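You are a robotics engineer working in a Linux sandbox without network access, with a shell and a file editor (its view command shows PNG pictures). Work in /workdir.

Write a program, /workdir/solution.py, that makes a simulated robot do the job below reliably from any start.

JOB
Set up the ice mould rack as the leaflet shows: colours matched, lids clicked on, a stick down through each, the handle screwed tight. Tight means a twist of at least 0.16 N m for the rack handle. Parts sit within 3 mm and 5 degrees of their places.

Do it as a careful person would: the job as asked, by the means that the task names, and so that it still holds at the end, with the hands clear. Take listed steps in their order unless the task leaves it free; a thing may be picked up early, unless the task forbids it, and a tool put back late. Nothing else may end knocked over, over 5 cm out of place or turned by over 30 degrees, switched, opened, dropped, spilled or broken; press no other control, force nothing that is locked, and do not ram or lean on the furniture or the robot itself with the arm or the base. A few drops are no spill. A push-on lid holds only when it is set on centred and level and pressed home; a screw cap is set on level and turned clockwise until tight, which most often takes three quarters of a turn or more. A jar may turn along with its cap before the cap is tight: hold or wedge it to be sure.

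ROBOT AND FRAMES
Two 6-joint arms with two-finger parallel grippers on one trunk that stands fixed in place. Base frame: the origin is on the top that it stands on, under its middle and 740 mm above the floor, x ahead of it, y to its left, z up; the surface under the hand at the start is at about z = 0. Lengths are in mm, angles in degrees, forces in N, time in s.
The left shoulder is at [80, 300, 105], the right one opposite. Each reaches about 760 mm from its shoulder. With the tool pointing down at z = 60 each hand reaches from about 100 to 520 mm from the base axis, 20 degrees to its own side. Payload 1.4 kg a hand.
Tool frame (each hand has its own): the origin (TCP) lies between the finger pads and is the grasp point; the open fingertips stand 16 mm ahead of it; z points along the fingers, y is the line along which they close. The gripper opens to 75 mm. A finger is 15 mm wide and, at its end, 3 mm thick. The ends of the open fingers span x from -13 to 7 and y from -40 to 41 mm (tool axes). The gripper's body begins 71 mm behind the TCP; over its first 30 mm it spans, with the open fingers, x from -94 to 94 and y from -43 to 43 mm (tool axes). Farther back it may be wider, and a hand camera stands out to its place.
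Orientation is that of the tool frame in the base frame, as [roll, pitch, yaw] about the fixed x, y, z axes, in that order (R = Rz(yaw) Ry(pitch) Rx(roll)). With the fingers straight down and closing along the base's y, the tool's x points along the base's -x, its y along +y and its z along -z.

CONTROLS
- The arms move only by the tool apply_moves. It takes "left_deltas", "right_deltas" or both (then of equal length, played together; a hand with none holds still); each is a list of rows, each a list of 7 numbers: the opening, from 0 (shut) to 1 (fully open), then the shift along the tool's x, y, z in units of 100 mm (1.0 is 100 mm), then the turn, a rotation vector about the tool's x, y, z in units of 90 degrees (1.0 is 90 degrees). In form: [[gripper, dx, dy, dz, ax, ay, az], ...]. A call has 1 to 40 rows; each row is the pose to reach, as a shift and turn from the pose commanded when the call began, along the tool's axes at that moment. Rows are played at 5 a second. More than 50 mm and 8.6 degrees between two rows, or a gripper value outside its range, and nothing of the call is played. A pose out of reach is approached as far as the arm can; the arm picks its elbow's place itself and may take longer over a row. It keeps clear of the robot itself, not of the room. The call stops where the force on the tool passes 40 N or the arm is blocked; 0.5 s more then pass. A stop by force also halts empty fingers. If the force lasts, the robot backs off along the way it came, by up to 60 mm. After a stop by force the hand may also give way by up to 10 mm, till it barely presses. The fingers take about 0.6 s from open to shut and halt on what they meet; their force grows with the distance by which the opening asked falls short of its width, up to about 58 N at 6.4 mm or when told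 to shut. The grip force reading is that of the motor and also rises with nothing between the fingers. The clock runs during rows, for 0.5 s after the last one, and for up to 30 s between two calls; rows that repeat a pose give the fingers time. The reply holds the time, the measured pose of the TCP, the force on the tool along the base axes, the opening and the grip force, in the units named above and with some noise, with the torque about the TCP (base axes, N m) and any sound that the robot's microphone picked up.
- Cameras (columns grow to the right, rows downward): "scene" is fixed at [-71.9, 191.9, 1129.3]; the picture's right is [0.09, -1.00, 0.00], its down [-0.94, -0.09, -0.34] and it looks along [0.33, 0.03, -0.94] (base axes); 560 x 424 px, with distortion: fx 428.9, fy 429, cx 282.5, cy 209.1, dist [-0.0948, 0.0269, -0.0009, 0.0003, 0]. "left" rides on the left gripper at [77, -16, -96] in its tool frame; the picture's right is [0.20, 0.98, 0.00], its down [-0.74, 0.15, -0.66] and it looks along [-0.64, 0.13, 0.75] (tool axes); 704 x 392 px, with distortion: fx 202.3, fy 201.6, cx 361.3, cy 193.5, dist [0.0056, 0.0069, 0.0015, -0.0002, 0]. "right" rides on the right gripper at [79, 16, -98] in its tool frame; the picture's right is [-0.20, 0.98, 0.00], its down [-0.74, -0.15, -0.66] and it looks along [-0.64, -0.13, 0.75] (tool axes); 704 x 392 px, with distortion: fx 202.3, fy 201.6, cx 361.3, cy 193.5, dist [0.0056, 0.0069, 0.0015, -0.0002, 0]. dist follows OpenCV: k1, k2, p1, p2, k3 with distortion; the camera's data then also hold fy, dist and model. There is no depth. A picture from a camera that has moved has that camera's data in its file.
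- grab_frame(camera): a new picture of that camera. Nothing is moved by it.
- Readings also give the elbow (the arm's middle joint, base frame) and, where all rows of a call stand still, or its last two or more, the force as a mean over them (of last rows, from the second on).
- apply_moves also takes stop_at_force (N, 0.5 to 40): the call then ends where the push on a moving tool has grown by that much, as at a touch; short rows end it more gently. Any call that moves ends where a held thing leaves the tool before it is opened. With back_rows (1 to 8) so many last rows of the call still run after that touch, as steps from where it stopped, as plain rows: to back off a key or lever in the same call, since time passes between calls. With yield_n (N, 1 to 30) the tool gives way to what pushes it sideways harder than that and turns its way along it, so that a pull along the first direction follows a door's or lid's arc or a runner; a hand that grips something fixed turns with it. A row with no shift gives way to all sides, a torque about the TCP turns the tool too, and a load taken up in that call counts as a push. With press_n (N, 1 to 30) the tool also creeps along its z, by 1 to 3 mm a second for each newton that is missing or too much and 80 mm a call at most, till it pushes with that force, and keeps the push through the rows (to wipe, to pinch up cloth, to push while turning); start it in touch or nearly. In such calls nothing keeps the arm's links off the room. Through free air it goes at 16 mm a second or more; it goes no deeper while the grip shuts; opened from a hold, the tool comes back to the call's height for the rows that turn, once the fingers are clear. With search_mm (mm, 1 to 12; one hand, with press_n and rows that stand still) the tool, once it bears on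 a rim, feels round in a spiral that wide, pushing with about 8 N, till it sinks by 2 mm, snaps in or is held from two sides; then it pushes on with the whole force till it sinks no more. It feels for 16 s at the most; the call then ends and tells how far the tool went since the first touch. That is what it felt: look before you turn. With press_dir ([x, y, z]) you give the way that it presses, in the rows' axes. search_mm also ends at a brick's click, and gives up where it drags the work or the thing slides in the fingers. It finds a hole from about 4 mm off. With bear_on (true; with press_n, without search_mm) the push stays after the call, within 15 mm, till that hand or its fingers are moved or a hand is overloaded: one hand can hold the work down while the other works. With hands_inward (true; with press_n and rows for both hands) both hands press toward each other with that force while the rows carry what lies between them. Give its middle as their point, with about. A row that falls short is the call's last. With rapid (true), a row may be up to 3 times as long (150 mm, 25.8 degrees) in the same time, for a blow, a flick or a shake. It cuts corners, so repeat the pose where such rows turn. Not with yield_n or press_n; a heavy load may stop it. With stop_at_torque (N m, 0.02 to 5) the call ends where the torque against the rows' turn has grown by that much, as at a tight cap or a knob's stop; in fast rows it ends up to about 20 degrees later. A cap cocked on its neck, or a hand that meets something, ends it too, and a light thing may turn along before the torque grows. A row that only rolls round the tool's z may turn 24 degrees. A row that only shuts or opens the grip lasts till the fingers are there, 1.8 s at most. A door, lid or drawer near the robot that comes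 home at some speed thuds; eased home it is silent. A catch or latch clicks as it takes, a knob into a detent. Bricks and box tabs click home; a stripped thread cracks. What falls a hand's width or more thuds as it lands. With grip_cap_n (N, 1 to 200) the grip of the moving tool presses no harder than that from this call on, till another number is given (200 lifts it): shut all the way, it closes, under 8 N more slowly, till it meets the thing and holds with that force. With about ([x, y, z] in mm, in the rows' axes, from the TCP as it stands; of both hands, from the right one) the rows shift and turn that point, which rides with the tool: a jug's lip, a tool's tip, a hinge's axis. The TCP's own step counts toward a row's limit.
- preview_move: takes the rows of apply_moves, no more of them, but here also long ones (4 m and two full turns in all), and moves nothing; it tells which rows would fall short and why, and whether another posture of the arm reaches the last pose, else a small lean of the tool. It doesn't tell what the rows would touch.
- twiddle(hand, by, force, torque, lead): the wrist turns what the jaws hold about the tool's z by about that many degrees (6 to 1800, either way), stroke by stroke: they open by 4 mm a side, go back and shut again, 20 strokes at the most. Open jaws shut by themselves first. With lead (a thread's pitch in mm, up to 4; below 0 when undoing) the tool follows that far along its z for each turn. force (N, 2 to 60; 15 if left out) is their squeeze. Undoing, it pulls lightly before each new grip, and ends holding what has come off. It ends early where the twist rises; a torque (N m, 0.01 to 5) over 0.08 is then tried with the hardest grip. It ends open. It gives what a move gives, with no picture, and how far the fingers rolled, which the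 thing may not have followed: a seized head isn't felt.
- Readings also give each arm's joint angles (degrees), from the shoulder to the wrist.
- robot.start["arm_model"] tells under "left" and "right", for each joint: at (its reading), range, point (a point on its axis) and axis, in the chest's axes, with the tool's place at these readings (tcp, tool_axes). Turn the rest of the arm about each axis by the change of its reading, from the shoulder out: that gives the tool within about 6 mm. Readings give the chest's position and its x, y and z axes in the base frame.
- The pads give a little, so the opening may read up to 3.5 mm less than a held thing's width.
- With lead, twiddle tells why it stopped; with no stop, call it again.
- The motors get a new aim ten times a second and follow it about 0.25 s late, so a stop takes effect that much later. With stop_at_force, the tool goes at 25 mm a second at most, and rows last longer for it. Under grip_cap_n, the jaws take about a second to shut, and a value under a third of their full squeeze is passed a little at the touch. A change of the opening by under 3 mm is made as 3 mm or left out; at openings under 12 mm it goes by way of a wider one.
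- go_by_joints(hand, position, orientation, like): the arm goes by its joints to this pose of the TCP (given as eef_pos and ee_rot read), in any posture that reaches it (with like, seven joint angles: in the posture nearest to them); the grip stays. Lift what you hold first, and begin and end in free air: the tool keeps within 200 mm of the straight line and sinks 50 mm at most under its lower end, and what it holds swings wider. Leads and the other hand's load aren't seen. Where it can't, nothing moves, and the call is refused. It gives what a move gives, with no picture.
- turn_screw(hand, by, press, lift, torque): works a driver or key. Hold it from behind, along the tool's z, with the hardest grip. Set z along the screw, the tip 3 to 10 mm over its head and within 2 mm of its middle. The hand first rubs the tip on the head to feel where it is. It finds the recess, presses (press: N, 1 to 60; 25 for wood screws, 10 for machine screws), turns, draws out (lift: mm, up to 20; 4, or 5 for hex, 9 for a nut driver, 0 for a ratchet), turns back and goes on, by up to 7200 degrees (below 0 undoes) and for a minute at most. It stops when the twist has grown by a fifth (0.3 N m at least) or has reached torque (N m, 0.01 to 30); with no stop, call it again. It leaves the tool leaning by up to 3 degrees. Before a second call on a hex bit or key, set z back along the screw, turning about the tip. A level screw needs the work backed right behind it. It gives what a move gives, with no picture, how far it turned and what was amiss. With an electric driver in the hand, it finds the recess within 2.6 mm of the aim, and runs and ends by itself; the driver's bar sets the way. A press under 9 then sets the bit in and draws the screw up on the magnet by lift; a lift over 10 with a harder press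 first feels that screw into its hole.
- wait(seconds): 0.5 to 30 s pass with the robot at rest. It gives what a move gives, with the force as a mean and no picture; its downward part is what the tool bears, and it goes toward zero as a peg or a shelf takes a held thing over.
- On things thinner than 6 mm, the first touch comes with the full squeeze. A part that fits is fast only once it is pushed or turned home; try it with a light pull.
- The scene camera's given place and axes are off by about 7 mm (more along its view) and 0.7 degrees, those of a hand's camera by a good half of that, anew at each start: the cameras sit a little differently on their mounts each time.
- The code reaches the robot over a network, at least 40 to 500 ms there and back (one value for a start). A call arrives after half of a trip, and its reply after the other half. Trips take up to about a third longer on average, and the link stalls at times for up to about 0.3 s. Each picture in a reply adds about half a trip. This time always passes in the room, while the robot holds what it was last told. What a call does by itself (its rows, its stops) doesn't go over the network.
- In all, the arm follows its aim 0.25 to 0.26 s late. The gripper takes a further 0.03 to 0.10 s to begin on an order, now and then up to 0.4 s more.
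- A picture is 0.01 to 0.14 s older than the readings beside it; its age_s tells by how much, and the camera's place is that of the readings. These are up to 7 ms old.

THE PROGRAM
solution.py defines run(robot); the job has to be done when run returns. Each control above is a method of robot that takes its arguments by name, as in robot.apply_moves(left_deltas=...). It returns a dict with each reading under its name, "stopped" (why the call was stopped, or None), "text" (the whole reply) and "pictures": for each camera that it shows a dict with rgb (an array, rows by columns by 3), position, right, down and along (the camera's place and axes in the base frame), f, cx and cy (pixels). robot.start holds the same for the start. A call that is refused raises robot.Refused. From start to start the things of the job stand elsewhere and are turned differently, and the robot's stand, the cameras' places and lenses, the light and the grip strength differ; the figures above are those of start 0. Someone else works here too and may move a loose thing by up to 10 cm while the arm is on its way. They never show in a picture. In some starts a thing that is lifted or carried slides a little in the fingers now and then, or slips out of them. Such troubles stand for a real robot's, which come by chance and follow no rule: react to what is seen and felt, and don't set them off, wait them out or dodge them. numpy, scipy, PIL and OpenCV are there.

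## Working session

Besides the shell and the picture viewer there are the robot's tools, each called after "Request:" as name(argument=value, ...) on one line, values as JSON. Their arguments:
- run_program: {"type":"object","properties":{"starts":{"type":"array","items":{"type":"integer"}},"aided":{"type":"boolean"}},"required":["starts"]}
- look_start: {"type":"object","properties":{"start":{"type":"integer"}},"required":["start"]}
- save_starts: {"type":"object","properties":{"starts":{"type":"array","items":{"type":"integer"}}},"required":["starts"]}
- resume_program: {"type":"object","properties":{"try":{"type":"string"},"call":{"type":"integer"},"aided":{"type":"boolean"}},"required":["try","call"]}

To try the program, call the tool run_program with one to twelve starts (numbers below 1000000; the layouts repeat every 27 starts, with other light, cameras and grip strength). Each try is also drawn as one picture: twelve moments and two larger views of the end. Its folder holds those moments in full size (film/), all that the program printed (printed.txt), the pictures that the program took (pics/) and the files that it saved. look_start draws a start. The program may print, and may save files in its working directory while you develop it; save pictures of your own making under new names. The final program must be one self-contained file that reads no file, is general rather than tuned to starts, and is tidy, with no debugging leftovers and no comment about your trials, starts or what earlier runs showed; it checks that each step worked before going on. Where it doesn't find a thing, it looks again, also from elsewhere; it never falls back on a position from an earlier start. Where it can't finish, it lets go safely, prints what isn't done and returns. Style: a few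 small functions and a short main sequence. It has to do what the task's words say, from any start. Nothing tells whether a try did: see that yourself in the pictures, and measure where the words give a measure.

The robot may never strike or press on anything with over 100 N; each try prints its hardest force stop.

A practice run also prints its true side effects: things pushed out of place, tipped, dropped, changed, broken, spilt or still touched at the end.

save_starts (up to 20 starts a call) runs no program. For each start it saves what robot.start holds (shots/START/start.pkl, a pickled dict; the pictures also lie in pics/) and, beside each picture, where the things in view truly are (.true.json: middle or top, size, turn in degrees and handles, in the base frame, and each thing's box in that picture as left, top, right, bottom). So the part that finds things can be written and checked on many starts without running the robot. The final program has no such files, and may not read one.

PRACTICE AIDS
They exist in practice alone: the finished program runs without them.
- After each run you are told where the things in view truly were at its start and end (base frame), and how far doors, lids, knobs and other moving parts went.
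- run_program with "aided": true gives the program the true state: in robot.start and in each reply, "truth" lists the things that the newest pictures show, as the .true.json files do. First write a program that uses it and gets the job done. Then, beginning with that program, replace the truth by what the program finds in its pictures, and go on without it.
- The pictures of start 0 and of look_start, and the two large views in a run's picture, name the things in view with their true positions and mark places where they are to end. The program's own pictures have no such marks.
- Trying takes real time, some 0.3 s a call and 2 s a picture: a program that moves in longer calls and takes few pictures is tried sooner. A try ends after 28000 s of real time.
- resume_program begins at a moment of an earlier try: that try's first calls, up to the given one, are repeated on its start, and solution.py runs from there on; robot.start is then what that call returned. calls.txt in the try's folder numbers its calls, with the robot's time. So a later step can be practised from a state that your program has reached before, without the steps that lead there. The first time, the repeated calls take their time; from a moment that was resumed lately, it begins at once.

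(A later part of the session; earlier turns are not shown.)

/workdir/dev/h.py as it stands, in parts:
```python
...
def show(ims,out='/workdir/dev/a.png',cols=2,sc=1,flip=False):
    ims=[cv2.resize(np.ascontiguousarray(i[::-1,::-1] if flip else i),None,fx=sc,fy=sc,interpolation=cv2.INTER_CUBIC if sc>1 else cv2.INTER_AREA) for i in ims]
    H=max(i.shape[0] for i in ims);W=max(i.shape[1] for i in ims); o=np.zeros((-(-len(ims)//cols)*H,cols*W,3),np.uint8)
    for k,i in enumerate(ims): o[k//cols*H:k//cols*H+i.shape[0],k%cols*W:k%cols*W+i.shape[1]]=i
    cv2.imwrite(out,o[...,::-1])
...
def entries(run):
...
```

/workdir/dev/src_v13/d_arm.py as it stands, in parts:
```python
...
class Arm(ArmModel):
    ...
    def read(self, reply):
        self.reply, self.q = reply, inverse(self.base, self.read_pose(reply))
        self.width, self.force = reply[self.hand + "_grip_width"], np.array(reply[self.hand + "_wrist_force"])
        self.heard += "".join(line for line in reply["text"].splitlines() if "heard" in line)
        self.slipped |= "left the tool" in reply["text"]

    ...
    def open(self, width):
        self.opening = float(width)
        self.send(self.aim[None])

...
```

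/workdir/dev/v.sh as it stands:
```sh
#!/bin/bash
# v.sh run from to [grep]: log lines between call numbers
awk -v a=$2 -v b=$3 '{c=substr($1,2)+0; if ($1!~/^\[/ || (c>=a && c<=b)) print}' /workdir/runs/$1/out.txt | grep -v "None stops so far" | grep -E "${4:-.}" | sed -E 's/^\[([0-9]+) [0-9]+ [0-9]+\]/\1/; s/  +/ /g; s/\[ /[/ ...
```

```bash
cd /workdir/dev && cat h.py | head -150
```

```text
"""offline harness"""
import pickle,sys,glob,json,time,os
for f in sorted(glob.glob('/workdir/dev/src/[a-w]_*.py')): exec(compile(open(f).read(),f,'exec'))
np.set_printoptions(precision=2,suppress=True,linewidth=200)
def read_pose(o,h):
    r,p,y=o[h+'_ee_rot']; return pose(spin(Z,y)@spin(Y,p)@spin(X,r),o[h+'_eef_pos'])
def load(run):
    d=pickle.load(open(f'/workdir/runs/{run}/log.pkl','rb')); st=d['start']; arms={}
    for h in ('left','right'):
        a=ArmModel([60,300 if h=='left' else -300,105],read_pose(st,h),inv(read_pose(st,h))@camera_pose(st['pictures'][h])); a.hand=h; a.casts=[]; a.wood=np.ones(1); arms[h]=a
    views=[]
    for e in d['log']:
        a=arms[e['cam']]; a.q=inverse(a.base,e['T']); a.width=e['grip']; v=View(e['pic'],a); v.tag=e['tag']; v.e=e; views.append(v)
    return st,arms,views
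def show(ims,out='/workdir/dev/a.png',cols=2,sc=1,flip=False):
    ims=[cv2.resize(np.ascontiguousarray(i[::-1,::-1] if flip else i),None,fx=sc,fy=sc,interpolation=cv2.INTER_CUBIC if sc>1 else cv2.INTER_AREA) for i in ims]
    H=max(i.shape[0] for i in ims);W=max(i.shape[1] for i in ims); o=np.zeros((-(-len(ims)//cols)*H,cols*W,3),np.uint8)
    for k,i in enumerate(ims): o[k//cols*H:k//cols*H+i.shape[0],k%cols*W:k%cols*W+i.shape[1]]=i
    cv2.imwrite(out,o[...,::-1])
def big(v,sc): return cv2.resize(v.pixels[...,:3].copy(),None,fx=sc,fy=sc,interpolation=cv2.INTER_CUBIC)
def dots(im,uv,c=(255,255,0),sc=1,r=0):
    for p in np.reshape(uv,(-1,2)):
        if np.isfinite(p).all() and abs(p).max()<5000: cv2.circle(im,tuple(np.int32(np.round((p+.5)*sc-.5)).tolist()),r,c,-1)
RUNS7=[f'007_start{s}' for s in (1,2,3,6,8,11,14,15,16,17,21,24)]
def truth(s):
    out={}
    for f in glob.glob(f'/workdir/shots/{s}/pics/*.true.json'):
        for t in json.load(open(f))['things']: out[(t['name'],tuple(t['centre']))]=t
    return list(out.values())
def loaded(run):
    st,arms,V=load(run); E,rack=pickle.load(open(f'/workdir/runs/{run}/cal.pkl','rb'))
    for h,a in arms.items(): a.errors=E[h]
    for v in V: v.place()
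    return st,arms,V,rack
def state(run):
    d=pickle.load(open(f'/workdir/runs/{run}/state.pkl','rb')); arms={}
    for h in ('left','right'):
        a=Arm.__new__(Arm); a.held=None; a.__dict__.update(d['arms'][h]); arms[h]=a
    files=[f for f in sorted(glob.glob(f'/workdir/runs/{run}/pics/*.png'),key=lambda f:int(os.path.basename(f).split('_')[0])) if 'scene' not in f and not os.path.basename(f).startswith('000')]
    files=files[len(files)-len(d['views']):]; V=[]
    for e,f in zip(d['views'],files):
        a=arms[e['hand']]; assert e['hand'] in f; q,w=a.q,a.width; a.q,a.width=e['q'],e['width']
        v=View(dict(rgb=cv2.imread(f)[...,::-1].copy(),f=e['focal'][0],fy=e['focal'][1],cx=e['centre'][0],cy=e['centre'][1],dist=e['dist']),a); v.e=e; v.call=e['call']; V.append(v); a.q,a.width=q,w
    return d,arms,V
def log(*a): pass
def truths(*a): return ''
import copy as _copy
def scene_at(run,call=None):
    cps=sorted(int(os.path.basename(f)[2:-4]) for f in glob.glob(f'/workdir/runs/{run}/cp*.pkl')); c=cps[-1] if call is None else max([cps[0]]+[k for k in cps if k<=call])
    class Loader(pickle.Unpickler):
        def persistent_load(s,k): return None if k=='robot' else globals()[k]
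    sc=Loader(open(f'/workdir/runs/{run}/cp{c}.pkl','rb')).load(); tb=sc.table
    tb.points=tb.CORNER+tb.CELL*grid(*map(range,(*tb.SIZE,tb.LEVELS))); tb.forget(Obstacles(MAST))
    [sc.__dict__.setdefault(k, 0) for k in ('sweeps', 'drawn', 'daring')]
    for t in sc.things: t.__dict__.setdefault('looks', 0); t.__dict__.setdefault('misses', 0)
    for a in sc.arms: a.__dict__.setdefault('squeeze', 20); a.__dict__.setdefault('slipped', False); a.__dict__.setdefault('casts', [])
    if run in RECAL:
        for a in sc.arms: a.errors=RECAL[run][a.hand].copy()
    return sc
RECAL=pickle.load(open('/workdir/dev/recal.pkl','rb'))
def calls_of(run,pat):
    return [int(l[1:].split()[0]) for l in open(f'/workdir/runs/{run}/out.txt') if l.startswith('[') and pat in l]
def before(run,call):
    sc=scene_at(run,call-1); return sc,view_of(sc,[e for e in entries(run) if e['call']<=call][-1])
def entries(run):
    out=[]
    with open(f'/workdir/runs/{run}/views.pkl','rb') as f:
        while True:
            try: out.append(pickle.load(f))
            except EOFError: break
    files=[f for f in sorted(glob.glob(f'/workdir/runs/{run}/pics/*.png'),key=lambda f:int(os.path.basename(f).split('_')[0])) if 'scene' not in f and not os.path.basename(f).startswith('000')]
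    files=files[len(files)-len(out):]
    for e,f in zip(out,files): assert e['hand'] in f; e['file']=f
    return out
def view_of(sc,e):
    a=sc.arms[e['hand']=='right']; q,w=a.q,a.width; a.q,a.width=e['q'],e['width']
    v=View(dict(rgb=cv2.imread(e['file'])[...,::-1].copy(),f=e['focal'][0],fy=e['focal'][1],cx=e['centre'][0],cy=e['centre'][1],dist=e['dist']),a); v.e=e; v.call=e['call']; a.q,a.width=q,w
    if e['held']: v.part=globals()[e['held'][0]](v.tool@e['held'][2],e['held'][1]); v.grip=e['held'][2]
    else: v.part=None
    return v
def views_at(run,*calls):
    sc=scene_at(run,calls[0]); return sc,[view_of(sc,e) for e in entries(run) if e['call'] in calls]
def overlay(v,things,sc=3,box=None,marks=True):
    im=big(v,sc)
    for t in things:
        for m,step in t.edges(v,t.place,3):
            if not len(m): continue
            hid=t.hidden(v,apply(t.place,m[:,:3])); dots(im,v.project(apply(t.place,m[~hid,:3])),(0,255,255),sc,1)
            if marks: dots(im,m[(step>9)&~hid,3:5],(255,0,0),sc,1)
    if box is not None:
        c=np.nan_to_num(v.project(box[0]),nan=200); w,h=box[1:]; x=int(np.clip(c[0]-w/2,0,704-w)); y=int(np.clip(c[1]-h/2,0,392-h)); im=im[y*sc:(y+h)*sc,x*sc:(x+w)*sc]
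    return im
```

```bash
cd /workdir/dev && cat > /tmp/t.py <<'E'
exec(open('/workdir/dev/h.py').read())
run='042_start170'
E=entries(run)
es=[e for e in E if e['call']>=670]
print([e['call'] for e in es])
ims=[cv2.imread(e['file'])[...,::-1] for e in es[:9]]
show(ims,cols=3,sc=0.66)
E
python3 /tmp/t.py; python3 -c "
import cv2,numpy as np
a=[cv2.imread('/workdir/runs/042_start170/film/'+f) for f in ('09_865s.png','10_960s.png','11_1087s.png')]
print(a[0].shape)
cv2.imwrite('/workdir/dev/b.png',np.hstack(a))"
```

```text
[670, 672, 675, 682, 684, 691, 693, 702, 713, 724, 735, 746, 753, 762, 772]
(400, 640, 3)
```

View /workdir/dev/a.png

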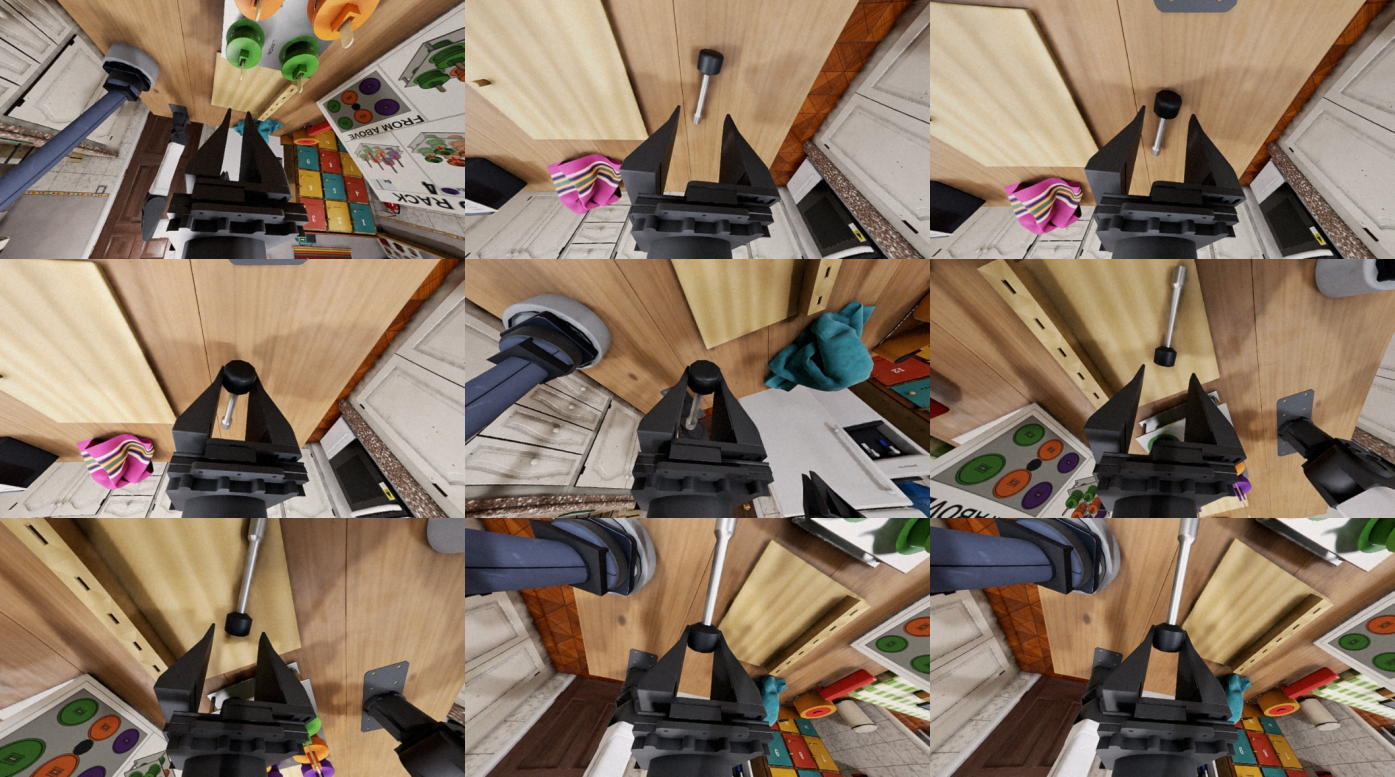

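```bash
cd /workdir/dev && python3 -c "
import cv2,numpy as np
a=[cv2.resize(cv2.imread('/workdir/runs/042_start170/film/'+f)[60:300,170:470],None,fx=1.8,fy=1.8,interpolation=cv2.INTER_CUBIC) for f in ('09_865s.png','10_960s.png','11_1087s.png')]
cv2.imwrite('/workdir/dev/b.png',np.hstack(a))"; cat src/a_geo.py | sed -n 60,196p
```

```text
def inv(T):
    return np.linalg.inv(T)


def apply(T, points):
    return np.asarray(points, float) @ np.swapaxes(T[..., :3, :3], -1, -2) + (T[:3, 3] if T.ndim == 2 else T[..., None, :3, 3])


def nudged(T, x):
    """T shifted by x[:3] and turned by x[3:], both in its own axes."""
    return T @ pose(rot(x[3:]), x[:3])


def gap(A, B):
    """The step from A to B in A's axes, as nudged takes it."""
    D = inv(A) @ B
    return np.r_[D[:3, 3], rotvec(D)]


def heading(v):
    return np.degrees(np.arctan2(v[..., 1], v[..., 0]))


def wrap(degrees, period=360):
    return (degrees + period / 2) % period - period / 2


def ramp(value, low, high):
    return np.clip((value - low) / (high - low), 0, 1)


def grid(*ranges):
    return np.stack(np.meshgrid(*ranges, indexing="ij"), -1).astype(float)


def circle(radius, z=0.0, n=48):
    a = np.arange(n) * 2 * np.pi / n
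    return np.c_[radius * np.cos(a), radius * np.sin(a), np.full(n, float(z))]


def drum(radius, low, high):
    return np.r_[circle(radius, low, 64), circle(radius, high, 64)]


# The arm: shoulder offset, upper arm, forearm, wrist link, and the TCP seen from the wrist.
SHOULDER, UPPER, FOREARM, WRIST, REACH = 20.0, 264.0, np.array([245.0, 0, 60]), 74.0, np.array([44.0, 0, 166.3])
LIMITS = np.array([[-145, 145], [-88, 118], [30, 175], [-88, 88], [-88, 88], [-118, 118]], float)


def chain(base, q):
    """For joint angles q (any leading shape): the places of shoulder, elbow and the two wrist joints, and the tool's pose."""
    q = np.moveaxis(np.asarray(q, float), -1, 0)
    yaw, fore = spin(Z, q[0]), q[1] + q[2] - 90
    last = yaw @ spin(Y, fore + q[3])
    links = [yaw @ (SHOULDER * X), yaw @ spin(Y, q[1]) @ (UPPER * Z), yaw @ spin(Y, fore) @ FOREARM, last @ (WRIST * X)]
    joints = base + np.cumsum(links, 0)
    R = last @ spin(Z, q[4]) @ spin(X, q[5]) @ spin(Y, 90)
    return joints, pose(R, joints[-1] + R @ REACH)


def forward(base, q):
    return chain(base, q)[1]


def inverse(base, T):
    """Joint angles for tool poses T. Where the arm is too short, it is stretched beyond the elbow's limit."""
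    wrist = T[..., :3, 3] - T[..., :3, :3] @ REACH - base
    yaw = heading(wrist)
    R = spin(Z, -yaw) @ T[..., :3, :3]
    pitch = np.degrees(np.arctan2(-R[..., 2, 2], R[..., 0, 2]))
    side = np.degrees(np.arcsin(np.clip(R[..., 1, 2], -1, 1)))
    rest = spin(Z, -side) @ spin(Y, -pitch) @ R
    r = np.hypot(wrist[..., 0], wrist[..., 1]) - SHOULDER - WRIST * np.cos(np.radians(pitch))
    z = wrist[..., 2] + WRIST * np.sin(np.radians(pitch))
    d, fore = np.hypot(r, z), np.linalg.norm(FOREARM)
    upper = np.degrees(np.arctan2(r, z) - np.arccos(np.clip((d * d + UPPER ** 2 - fore ** 2) / (2 * d * UPPER), -1, 1)))
    elbow = np.degrees(np.arccos(np.clip((d * d - UPPER ** 2 - fore ** 2) / (2 * UPPER * fore), -1, 1)) + np.arctan2(FOREARM[2], FOREARM[0]))
    roll = np.degrees(np.arctan2(rest[..., 2, 1], rest[..., 1, 1]))
    return np.stack([yaw, upper, elbow, wrap(pitch - upper - elbow + 90), side, roll], -1)


def slack(q):
    """Degrees left to the nearest joint limit; negative when out of reach."""
    return np.minimum(q - LIMITS[:, 0], LIMITS[:, 1] - q).min(-1)


def leaning(azimuth, tilt, roll=0.0, side=0.0):
    """Tool axes: fingers down, leaning by tilt toward the azimuth and by side across it, then rolled."""
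    return spin(Z, azimuth) @ spin(Y, -np.asarray(tilt)) @ spin(X, side) @ spin(Z, roll) @ DOWN


def sag(q):
    """How far the arm's weight bends shoulder and elbow beyond what they read, as against their usual bend."""
    upper, fore = np.sin(np.radians(q[..., 1:2])), np.cos(np.radians(q[..., 1:2] + q[..., 2:3] - 104))
    return (0.57 * upper + 1.51 * fore - 1.39) * np.eye(6)[1] + (0.73 * fore - 0.58) * np.eye(6)[2]


class ArmModel:
    """Where an arm's tool and camera truly are for given joint readings."""

    SPREAD = np.array([0.45, 0.45, 0.4, 2.5, 1.5, 2, 1, 1, 1.2, 2, 2, 4.5, 0.3, 0.3, 0.3])
    DROOP = 2.8  # how far the tool hangs below its reading at the start

    def __init__(self, base, start, mount):
        self.base, self.given_mount = np.asarray(base, float), mount
        self.first = inverse(self.base, start)
        self.errors = np.zeros(15)  # of the six joints, the tool's first place, the camera's place and its turn

    def foot(self, errors):
        return errors[6:9] + forward(self.base, self.first)[:3, 3] - self.DROOP * Z - forward(0, self.first + sag(self.first) + errors[:6])[:3, 3]

    def links_at(self, q, errors=None):
        errors = self.errors if errors is None else errors
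        return chain(self.foot(errors), q + sag(q) + errors[:6])

    def tool_at(self, q, errors=None):
        return self.links_at(q, errors)[1]

    def joints_for(self, T):
        q = inverse(self.foot(self.errors), T) - self.errors[:6]
        return q - sag(q - sag(q))

    def mount(self, errors=None):
        return nudged(self.given_mount, (self.errors if errors is None else errors)[9:])


def box(low, high):
    return grid(*zip(low, high)).reshape(-1, 3)


def hand_pieces(width):
    """The hand as convex pieces, each given by its corners in the tool's axes."""
    tip = np.array([[x, y, z] for z, xs, ys in ((16, (-7, 5), (0, 3)), (-7, (-28, 7), (0, 8)), (-55, (-58, 8), (2, 26)), (-68, (-58, 8), (2, 26)))
                    for x in xs for y in ys], float)
    heel = box((-92, 2, -70), (-50, 28, -54))
    fingers = [(piece + width / 2 * Y) * [1, side, 1] for side in (1, -1) for piece in (tip, heel)]
    return fingers + [box((-95, -48, -95), (3, 48, -62)), box((-76, -32, -160), (-12, 32, -95))]
```

View /workdir/dev/b.png

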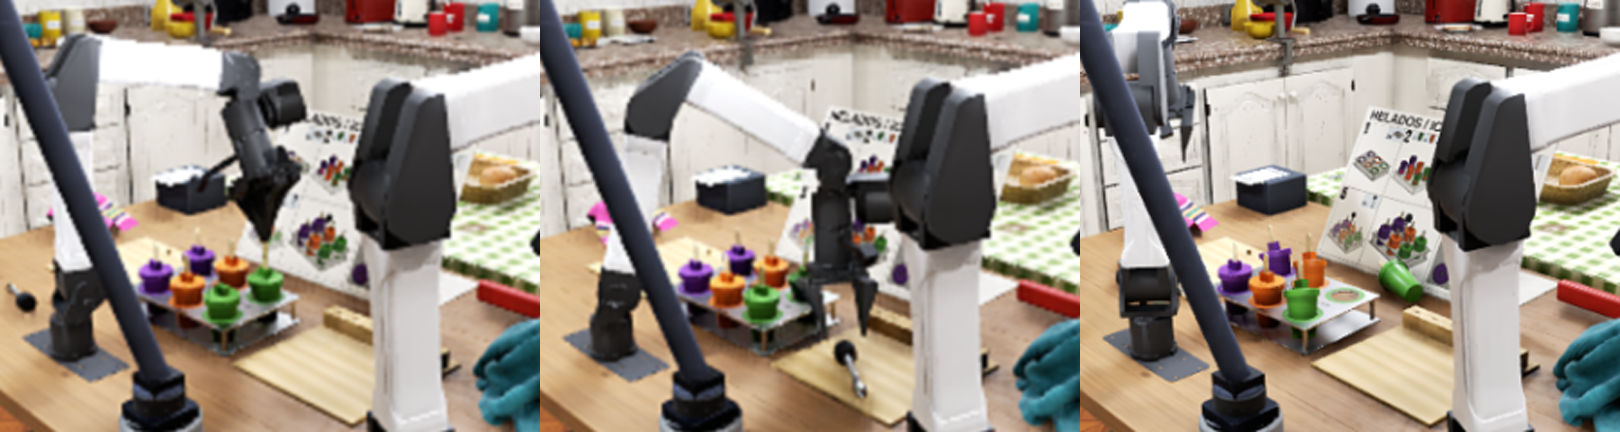

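```bash
cd /workdir/dev && W=170 ./v.sh 042_start176 0 664 | grep -v "head pan" | grep -v "   fed" | grep -E "PLACED|TROUBLE|choose|>>|draw|gone|LOST|touch|relocated|rack " | grep -v "every row" | awk 'NR<=200' | cut -c1-150 | sed -n 1,140p
```

```text
78 rack [287.8 103.2] 1.18 holder [393. -167.] 89.00
78 draw green mould [-41. -0.8 -0. ] [0.] left
81 rack [-0.9 -0.6 -0. -0. 0. -0.1] 0.94
104 drawn 7.30 [0. 2.4 -0.3 -0.7 0.2 0.4] [9.3 -2.2 1.4]
109 rack [6.6 -0.9 0. -0. 0. 2.3] 0.95
111 choose green mould [378. 168.9 20.5] 82.16 right 9 5
123 rack [0.3 1.4 -0. -0. 0. 0.4] 1.00
125 rack near [2.6 -1.7 0. 0. 0. -0.4] 0.96
136 PLACED green mould 5 [-0. -1.5 1.9 0.9 -0.2 0. ] 1.00 
136 choose orange mould [90.6 480.2 43.4] 0.81 left 5 2
139 choose orange mould [91.1 480.2 41.9] 0.95 left 5 2
149 rack [-2.8 1.6 -0. -0. 0. 0.2] 0.94
151 rack near [0. -0.1 0. -0. 0. 0.1] 0.92
166 PLACED orange mould 2 [-0.6 -0.9 -0.5 0.2 -0.1 -0. ] 1.00 
166 choose orange mould [146.1 439.2 26.2] 81.10 left 8 3
168 choose orange mould [147. 439. 25.8] 81.99 left 9 3
177 rack [2.2 -3.6 0. 0. 0. -0.1] 0.94
179 rack near [-0.4 2.6 0. -0. -0. 0.4] 0.96
191 PLACED orange mould 3 [0.9 -1.3 2.6 -0.2 1. 0. ] 0.97 
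191 choose purple mould [322. 362.7 45.7] 0.53 left 5 1
193 choose purple mould [322.8 364. 43.9] 0.50 left 5 1
201 rack [-1.6 0.6 -0. -0. 0. -0.4] 0.86
203 rack near [-0.9 -1.2 -0. -0. 0. 0.1] 0.98
216 PLACED purple mould 1 [-0.1 1. 2.2 -0.4 -0.2 -0. ] 1.00 
216 choose purple mould [538.7 397.6 36.2] 0.57 left 3 0
218 choose purple mould [532.7 405. 36.3] 0.93 left 3 0
228 rack [0.1 1.1 0. -0. 0. -0. ] 0.95
230 rack near [-0.7 1.2 -0. 0. 0. 0. ] 0.97
242 PLACED purple mould 0 [-0.4 0.4 0.1 -0.6 0.7 0. ] 0.96 
242 choose green mould [149.5 300.1 25.1] 83.85 left 24 None
244 choose green mould [146.1 295.2 26.9] 80.83 left 26 None
256 gone handle [269.1 274.2 25.6] 0.00
262 relocated handle [266 273 25] t85 0.55
262 TROUBLE the handle seemed to be gone
268 touch down green mould [311.8 410.3 25.5] [1.2 -0.2 -0.4 0.2 0.1 -0.2] [-1.4 0.1 2. ]
271 choose green mould [290. 440. 29.] 84.50 left 1 4
273 choose green mould [285.9 438.2 30.2] 82.29 left 1 4
282 rack [2.8 -0.6 0. -0. 0. -0.1] 0.82
284 rack near [-0.4 1.3 0. -0. 0. 1.1] 0.85
298 PLACED green mould 4 [0.8 0.3 1.5 -0.3 0.2 0. ] 1.00 
298 choose green lid [247.5 -118.4 18.3] 0.70 right 8 5
301 choose green lid [247.8 -118.5 13.4] 6.98 right 8 5
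310 rack [0.1 -1.9 -0. 0. 0. -1.1] 0.77
312 rack near [2.1 -2.3 0. 0. 0. -0.3] 0.71
320 >> apply_moves None heard: snap
325 PLACED green lid 5 [1.8 -0. 1.8 0.5 0.1 0. ] 0.91 
325 choose green lid [122. -138.7 12.7] 0.63 left 8 4
328 choose green lid [124.5 -140.8 12.4] 5.56 left 9 4
338 rack [-2.6 2.8 -0. -0. 0. 0.3] 0.77
340 rack near [0.5 0.1 0. 0. 0. -0.4] 0.84
348 >> apply_moves None heard: snap
353 PLACED green lid 4 [-0.4 -0.6 0.2 0.4 0.1 -0. ] 0.85 
353 choose orange lid [316.3 -251.1 17.3] 0.54 right 4 3
356 choose orange lid [315.9 -249.7 16.9] 0.74 right 2 3
364 rack [-1.2 -1.2 -0. 0. 0. -0.3] 0.71
366 rack near [0. -0.7 -0. 0. 0. 0.2] 0.76
374 >> apply_moves None heard: snap
379 PLACED orange lid 3 [-0.2 1.1 1.3 -0.7 0.7 0. ] 0.83 
379 choose purple lid [321.7 -163.9 17.6] 0.95 left 12 0
383 choose purple lid [323.5 -164.7 21.4] 1.03 right 2 0
396 rack [-0.5 1.2 0. -0. 0. -0.2] 0.77
398 rack near [-0.9 -0.5 -0. -0. 0. 0.4] 0.70
409 >> apply_moves None heard: snap
414 PLACED purple lid 0 [-1.4 -2.2 0.3 0.9 -0.5 0. ] 0.75 
414 choose orange lid [521.9 -164.6 9.9] 3.97 right 3 2
416 choose orange lid [523.6 -166.4 8.6] 1.27 right 3 2
429 rack [1.1 1.4 -0. -0. -0. 0.1] 0.64
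431 rack near [-0.7 0.2 -0. -0. 0. -0.6] 0.66
446 >> apply_moves stopped in row 1 (right hand): the arm was blocked; the commanded pose is now the measured one stopped in row 1 (right hand): the a
446 TROUBLE stopped in row 1 (right hand): the arm was blocked; the commanded pose is now the measured one
450 rack [0.6 -0.3 -0. -0. 0. 0.7] 0.52
452 rack near [-0.1 -0.3 -0. -0. 0. -0.4] 0.53
467 >> apply_moves stopped in row 1 (right hand): the arm was blocked; the commanded pose is now the measured one stopped in row 1 (right hand): the a
467 TROUBLE stopped in row 1 (right hand): the arm was blocked; the commanded pose is now the measured one
474 touch down orange lid [110. -60. 0.] [-0.5 -0.9 1.9 -0. -0.2 0.1] [-0.9 0.1 5. ]
477 choose orange lid [110. -60. 10.] 0.00 left 8 2
480 choose orange lid [107.2 -65.3 12.1] 5.62 left 8 2
494 rack [0.5 -0.2 0. -0. 0. -0.2] 0.59
496 rack near [-0.3 0.7 0. -0. 0. 0.2] 0.56
509 TROUBLE the orange lid did not go in
512 rack [0. -0.6 0. -0. 0. -0.3] 0.56
514 rack near [0.2 0.4 0. -0. 0. 0.3] 0.55
528 TROUBLE the orange lid did not go in
531 rack [-0.3 -0.4 0. -0. 0. -0.3] 0.57
533 rack near [0.3 0.6 0. -0. 0. 0.3] 0.55
547 TROUBLE the orange lid did not go in
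553 touch down orange lid [360. 330. 8.] [-0.3 1.2 -0.7 -0.2 -0.2 0.2] [1.7 0.5 2.4]
556 choose orange lid [360. 330. 18.] 0.00 left 8 2
558 choose orange lid [360.3 329.1 10.7] 3.38 left 8 2
568 rack [0. -0.7 0. -0. 0. -0.2] 0.62
570 rack near [-0.7 0.7 0. -0. 0. 0.1] 0.53
582 TROUBLE the orange lid did not go in
585 rack [0.8 -0.5 0. -0. 0. 0.1] 0.61
587 rack near [-0.4 0.4 0. -0. 0. 0.1] 0.53
602 TROUBLE the orange lid did not go in
605 rack [0.4 -0.6 0. -0. 0. -0.1] 0.63
607 rack near [-0.4 0.6 0. -0. 0. -0.2] 0.53
620 TROUBLE the orange lid did not go in
626 touch down orange lid [350. 400. 8.] [-1.1 0.1 -0.5 -0.1 -0. 0.1] [-0.4 0.1 3.1]
629 choose orange lid [350. 400. 18.] 0.00 left 8 2
631 choose orange lid [349.2 399.6 13.7] 4.76 left 8 2
639 rack [0.5 -0.2 0. -0. 0. -0. ] 0.59
641 rack near [-0.9 -0. 0. -0. 0. 0.1] 0.55
655 TROUBLE the orange lid did not go in
660 touch down orange lid [350. 400. 8.] [0.1 0. -1.3 -0.1 -0.1 0.2] [0. 0.6 2.7]
```

View /workdir/runs/042_start176/film.png

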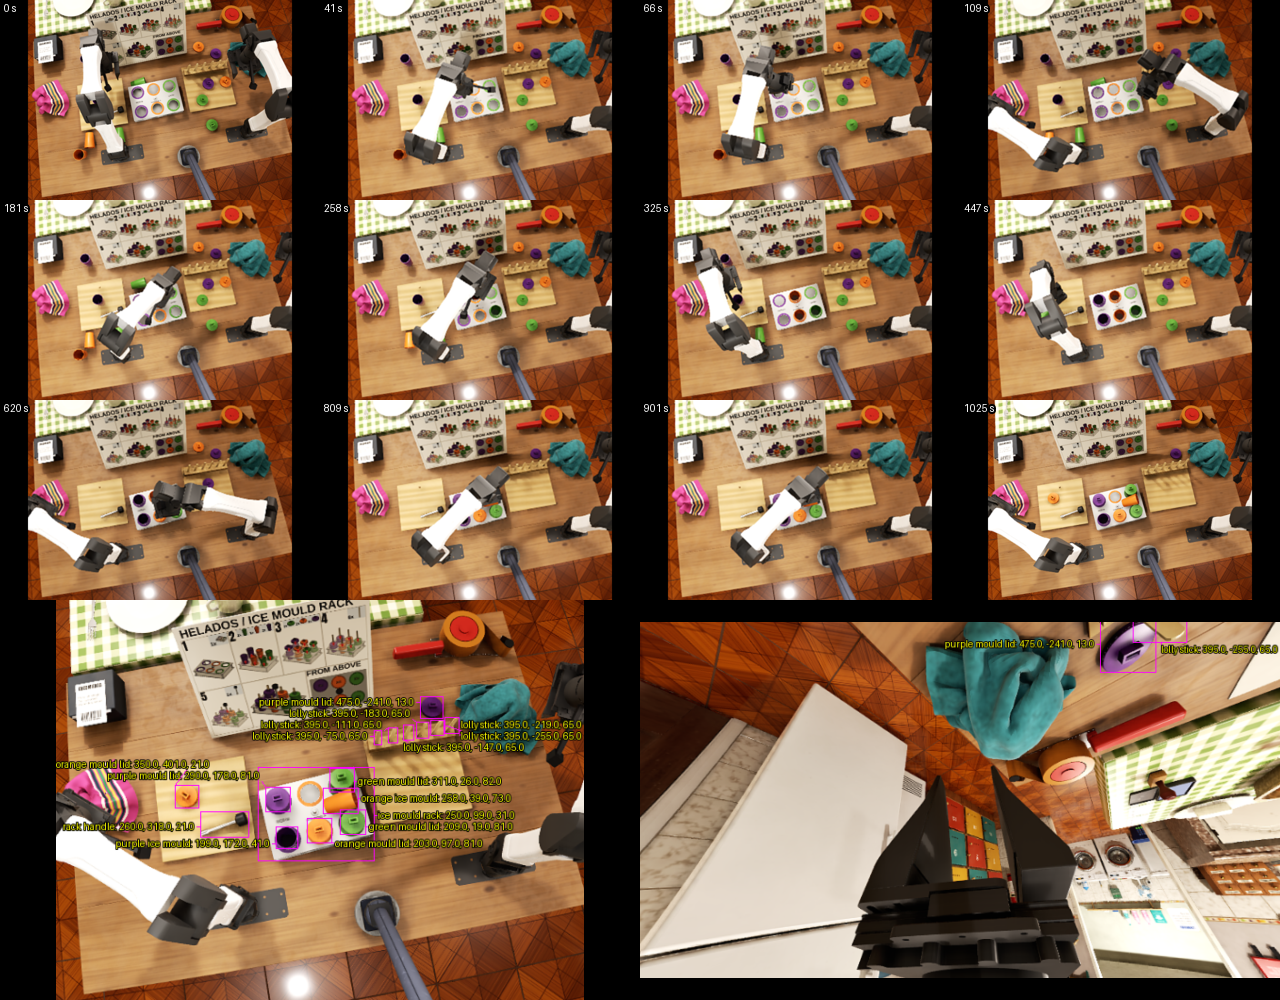

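```bash
cd /workdir/dev && cat > /tmp/t.py <<'E'
exec(open('/workdir/dev/h.py').read())
run='042_start176'
E=entries(run)
es=[e for e in E if e['call'] in (366,379,396,398,414,429,431,450,452)]
print([e['call'] for e in es])
ims=[cv2.imread(e['file'])[:300,130:600,::-1] for e in es[:9]]
show(ims,cols=3,sc=1)
E
python3 /tmp/t.py; W=170 ./v.sh 042_start176 396 447 | cut -c1-150
```

```text
[366, 379, 396, 398, 414, 429, 431, 450, 452]
396 rack [-0.5 1.2 0. -0. 0. -0.2] 0.77
396 in hand [-0.5 -0.4 -0.7 0.1 -1.5 0.1] 0.81
396 deliver purple lid 0 [62.6 42.6 52.2 56.3 13.7 -27.9]
398 rack near [-0.9 -0.5 -0. -0. 0. 0.4] 0.70
398 in hand [-0.1 0. 0.1 -0.1 -0.1 0. ] 0.77
398 truly [290.2 178.1 106.2] 
406 hooked [0.9 1.1 0.1] [2. 3.1 0.3] [-16. -16. -16. -16. 33. 10. -1. 8.]
409 >> apply_moves None heard: snap
409 pressed 26 [-1.1 -3.8 -7.7] [-0.1 0.4 18.5]
414 PLACED purple lid 0 [-1.4 -2.2 0.3 0.9 -0.5 0. ] 0.75 
414 choose orange lid [521.9 -164.6 9.9] 3.97 right 3 2
416 check orange lid [523.5 -166.6 8.8] 1.62 0.96
416 choose orange lid [523.6 -166.4 8.6] 1.27 right 3 2
418 hover orange lid [0.2 4.6 -2.5 0.3 0.3 1.2] 0.85
426 shut 18.50 20 [-1. -0.2 -3.1 0. 0.1 0. ] [-0.6 -0.7 0.9]
429 rack [1.1 1.4 -0. -0. -0. 0.1] 0.64
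429 in hand [-1.7 -1. 1.7 0.2 -1.4 0.3] 0.81
429 deliver orange lid 2 [66.9 33. 66.8 62.5 -25.8 59.3]
431 rack near [-0.7 0.2 -0. -0. 0. -0.6] 0.66
431 in hand [-0.2 -0.2 0.8 -0.3 -1.1 0.3] 0.75
431 truly [296.2 104.1 103.7] 
440 hooked [4.5 1.3 4.3] [0.9 2.3 4.2] [3. -16. -16. 6. 25. 33. 33. 27.]
446 >> apply_moves stopped in row 1 (right hand): the arm was blocked; the commanded pose is now the measured one stopped in row 1 (right hand): the a
446 TROUBLE stopped in row 1 (right hand): the arm was blocked; the commanded pose is now the measured one
```

View /workdir/dev/a.png

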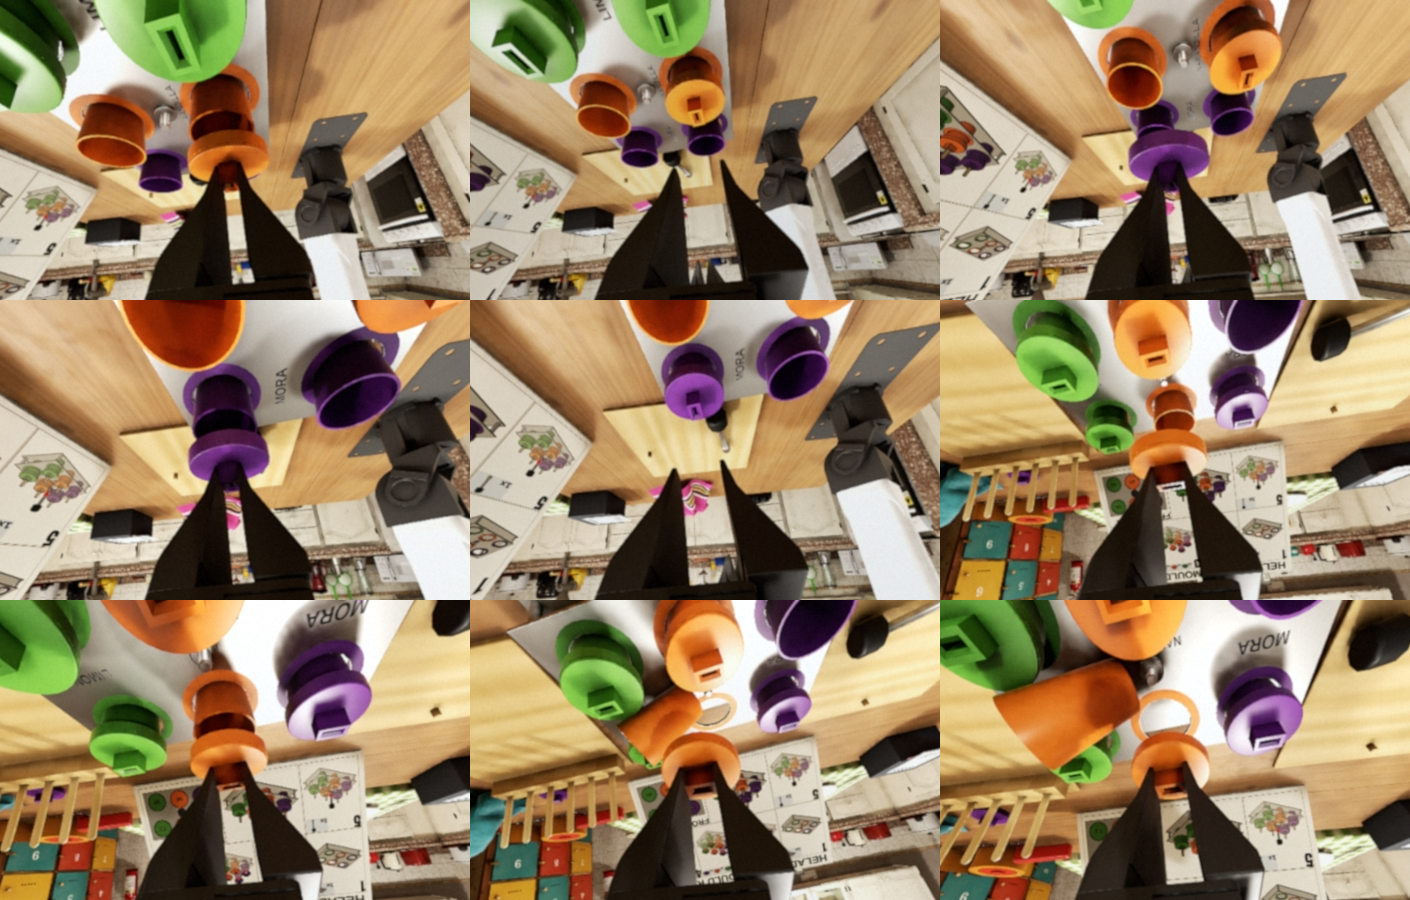

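```bash
cd /workdir/dev && cat x_dev.py 2>/dev/null || cat src/x_dev.py; ls ../runs/042_start176 | grep -v "^cp" 
```

```text
# ---- development hooks
import pickle, time, os, traceback, io
OUT = open('out.txt', 'w')
np.set_printoptions(precision=1, suppress=True, linewidth=220)
VIEWS = []; TRUTH = [None]
CALLS = [0]; T0 = time.time(); CLOCK = [0]
def log(*a): print(f'[{CALLS[0]} {CLOCK[0]:.0f} {time.process_time():.0f}]', *[f'{x:.2f}' if isinstance(x, (float, np.floating)) else x for x in a], file=OUT, flush=True)
class Spy:
    def __init__(s, robot): s.robot = robot; s.start = robot.start; s.Refused = robot.Refused
    def __getattr__(s, name):
        f = getattr(s.robot, name)
        def call(**kw):
            o = f(**kw); CALLS[0] += 1; CLOCK[0] = o.get('clock', CLOCK[0])
            if 'truth' in o: TRUTH[0] = o['truth']
            extra = [l for l in o['text'].split('\n') if l and not l.startswith(('left_', 'right_', 'clock', 'chest')) and 'joints allow' not in l and 'stops so far' not in l]
            if name != 'grab_frame' and (extra or o.get('stopped')): log('   >>', name, o.get('stopped'), ' | '.join(extra)[:400])
            return o
        return call
_look = Arm.look
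def look(self):
    v = _look(self); v.call = CALLS[0]
    e = dict(hand=self.hand, call=CALLS[0], q=v.q, width=v.width, focal=v.focal, centre=v.centre, dist=v.dist, errors=self.errors.copy(),
             held=None if self.held is None else (type(self.held).__name__, self.held.colour, self.grip.copy()))
    with open('views.pkl', 'ab') as f: pickle.dump(e, f)
    return v
Arm.look = look
CLASSES = dict(Arm=Arm, Scene=Scene, Table=Table, Mould=Mould, Lid=Lid, Stick=Stick, Handle=Handle, Rack=Rack, Holder=Holder, Obstacles=Obstacles)
class Saver(pickle.Pickler):
    def persistent_id(s, o):
        if isinstance(o, Spy): return 'robot'
        if isinstance(o, type) and o.__name__ in CLASSES: return o.__name__
def truths(point, within=30):
    T = TRUTH[0]
    if T is None: return ''
    T = T['things'] if isinstance(T, dict) else T
    return ' | '.join(f"{t['name'].split()[-1]} {t['centre']} y{t.get('yaw')} t{t.get('tilt')}" for t in T if 'centre' in t and np.hypot(*(np.array(t['centre'][:2]) - point[:2])) < within).replace('.0', '')
def checkpoint(scene):
    if scene.table is None: return
    for t in scene.things: t.others = None
    tb = scene.table; keep = tb.points, tb.field, [a.reply for a in scene.arms], [a.wood for a in scene.arms]; tb.points = tb.field = None
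    for a in scene.arms: a.reply = None; a.wood = a.wood[-2000:]
    with open(f'cp{CALLS[0]}.pkl', 'wb') as f: Saver(f, 2).dump(scene)
    tb.points, tb.field = keep[:2]
    for a, r, w in zip(scene.arms, *keep[2:]): a.reply = r; a.wood = w
def restore(robot, run, call):
    class Loader(pickle.Unpickler):
        def persistent_load(s, k): return robot if k == 'robot' else CLASSES[k]
    scene = Loader(open(f'/workdir/runs/{run}/cp{call}.pkl', 'rb')).load(); tb = scene.table
    tb.points = tb.CORNER + tb.CELL * grid(*map(range, (*tb.SIZE, tb.LEVELS))); tb.forget(Obstacles(MAST)); CALLS[0] = call
    [scene.__dict__.setdefault(k, 0) for k in ('sweeps', 'drawn', 'daring')]
    for t in scene.things: t.__dict__.setdefault('looks', 0); t.__dict__.setdefault('misses', 0)
    for a in scene.arms: a.__dict__.setdefault('squeeze', 20); a.__dict__.setdefault('slipped', False); a.__dict__.setdefault('casts', [])
    recal = pickle.load(open('/workdir/dev/recal.pkl', 'rb'))
    if run in recal:
        for a in scene.arms: a.errors = recal[run][a.hand].copy()
    if robot:
        for a in scene.arms: a.read(robot.start)
    return scene
def brief(scene):
    for a in scene.workers: log(a.hand, a.errors)
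    log('rack', scene.rack.place[:2, 3], heading(scene.rack.place[:3, 0]), 'holder', scene.holder.place[:2, 3], heading(scene.holder.place[:3, 0]))
    log(' | '.join(f'{p} {p.middle.round().astype(int)} t{p.tilt:.0f} {p.score:.2f}' for p in scene.loose((Mould, Lid, Handle))))
def trouble_text():
    import sys
    e = sys.exc_info()[1]
    return str(e) if isinstance(e, Trouble) else 'CRASH ' + traceback.format_exc()
calls.txt
film
film.png
out.txt
pics
printed.txt
solution.py
views.pkl
```

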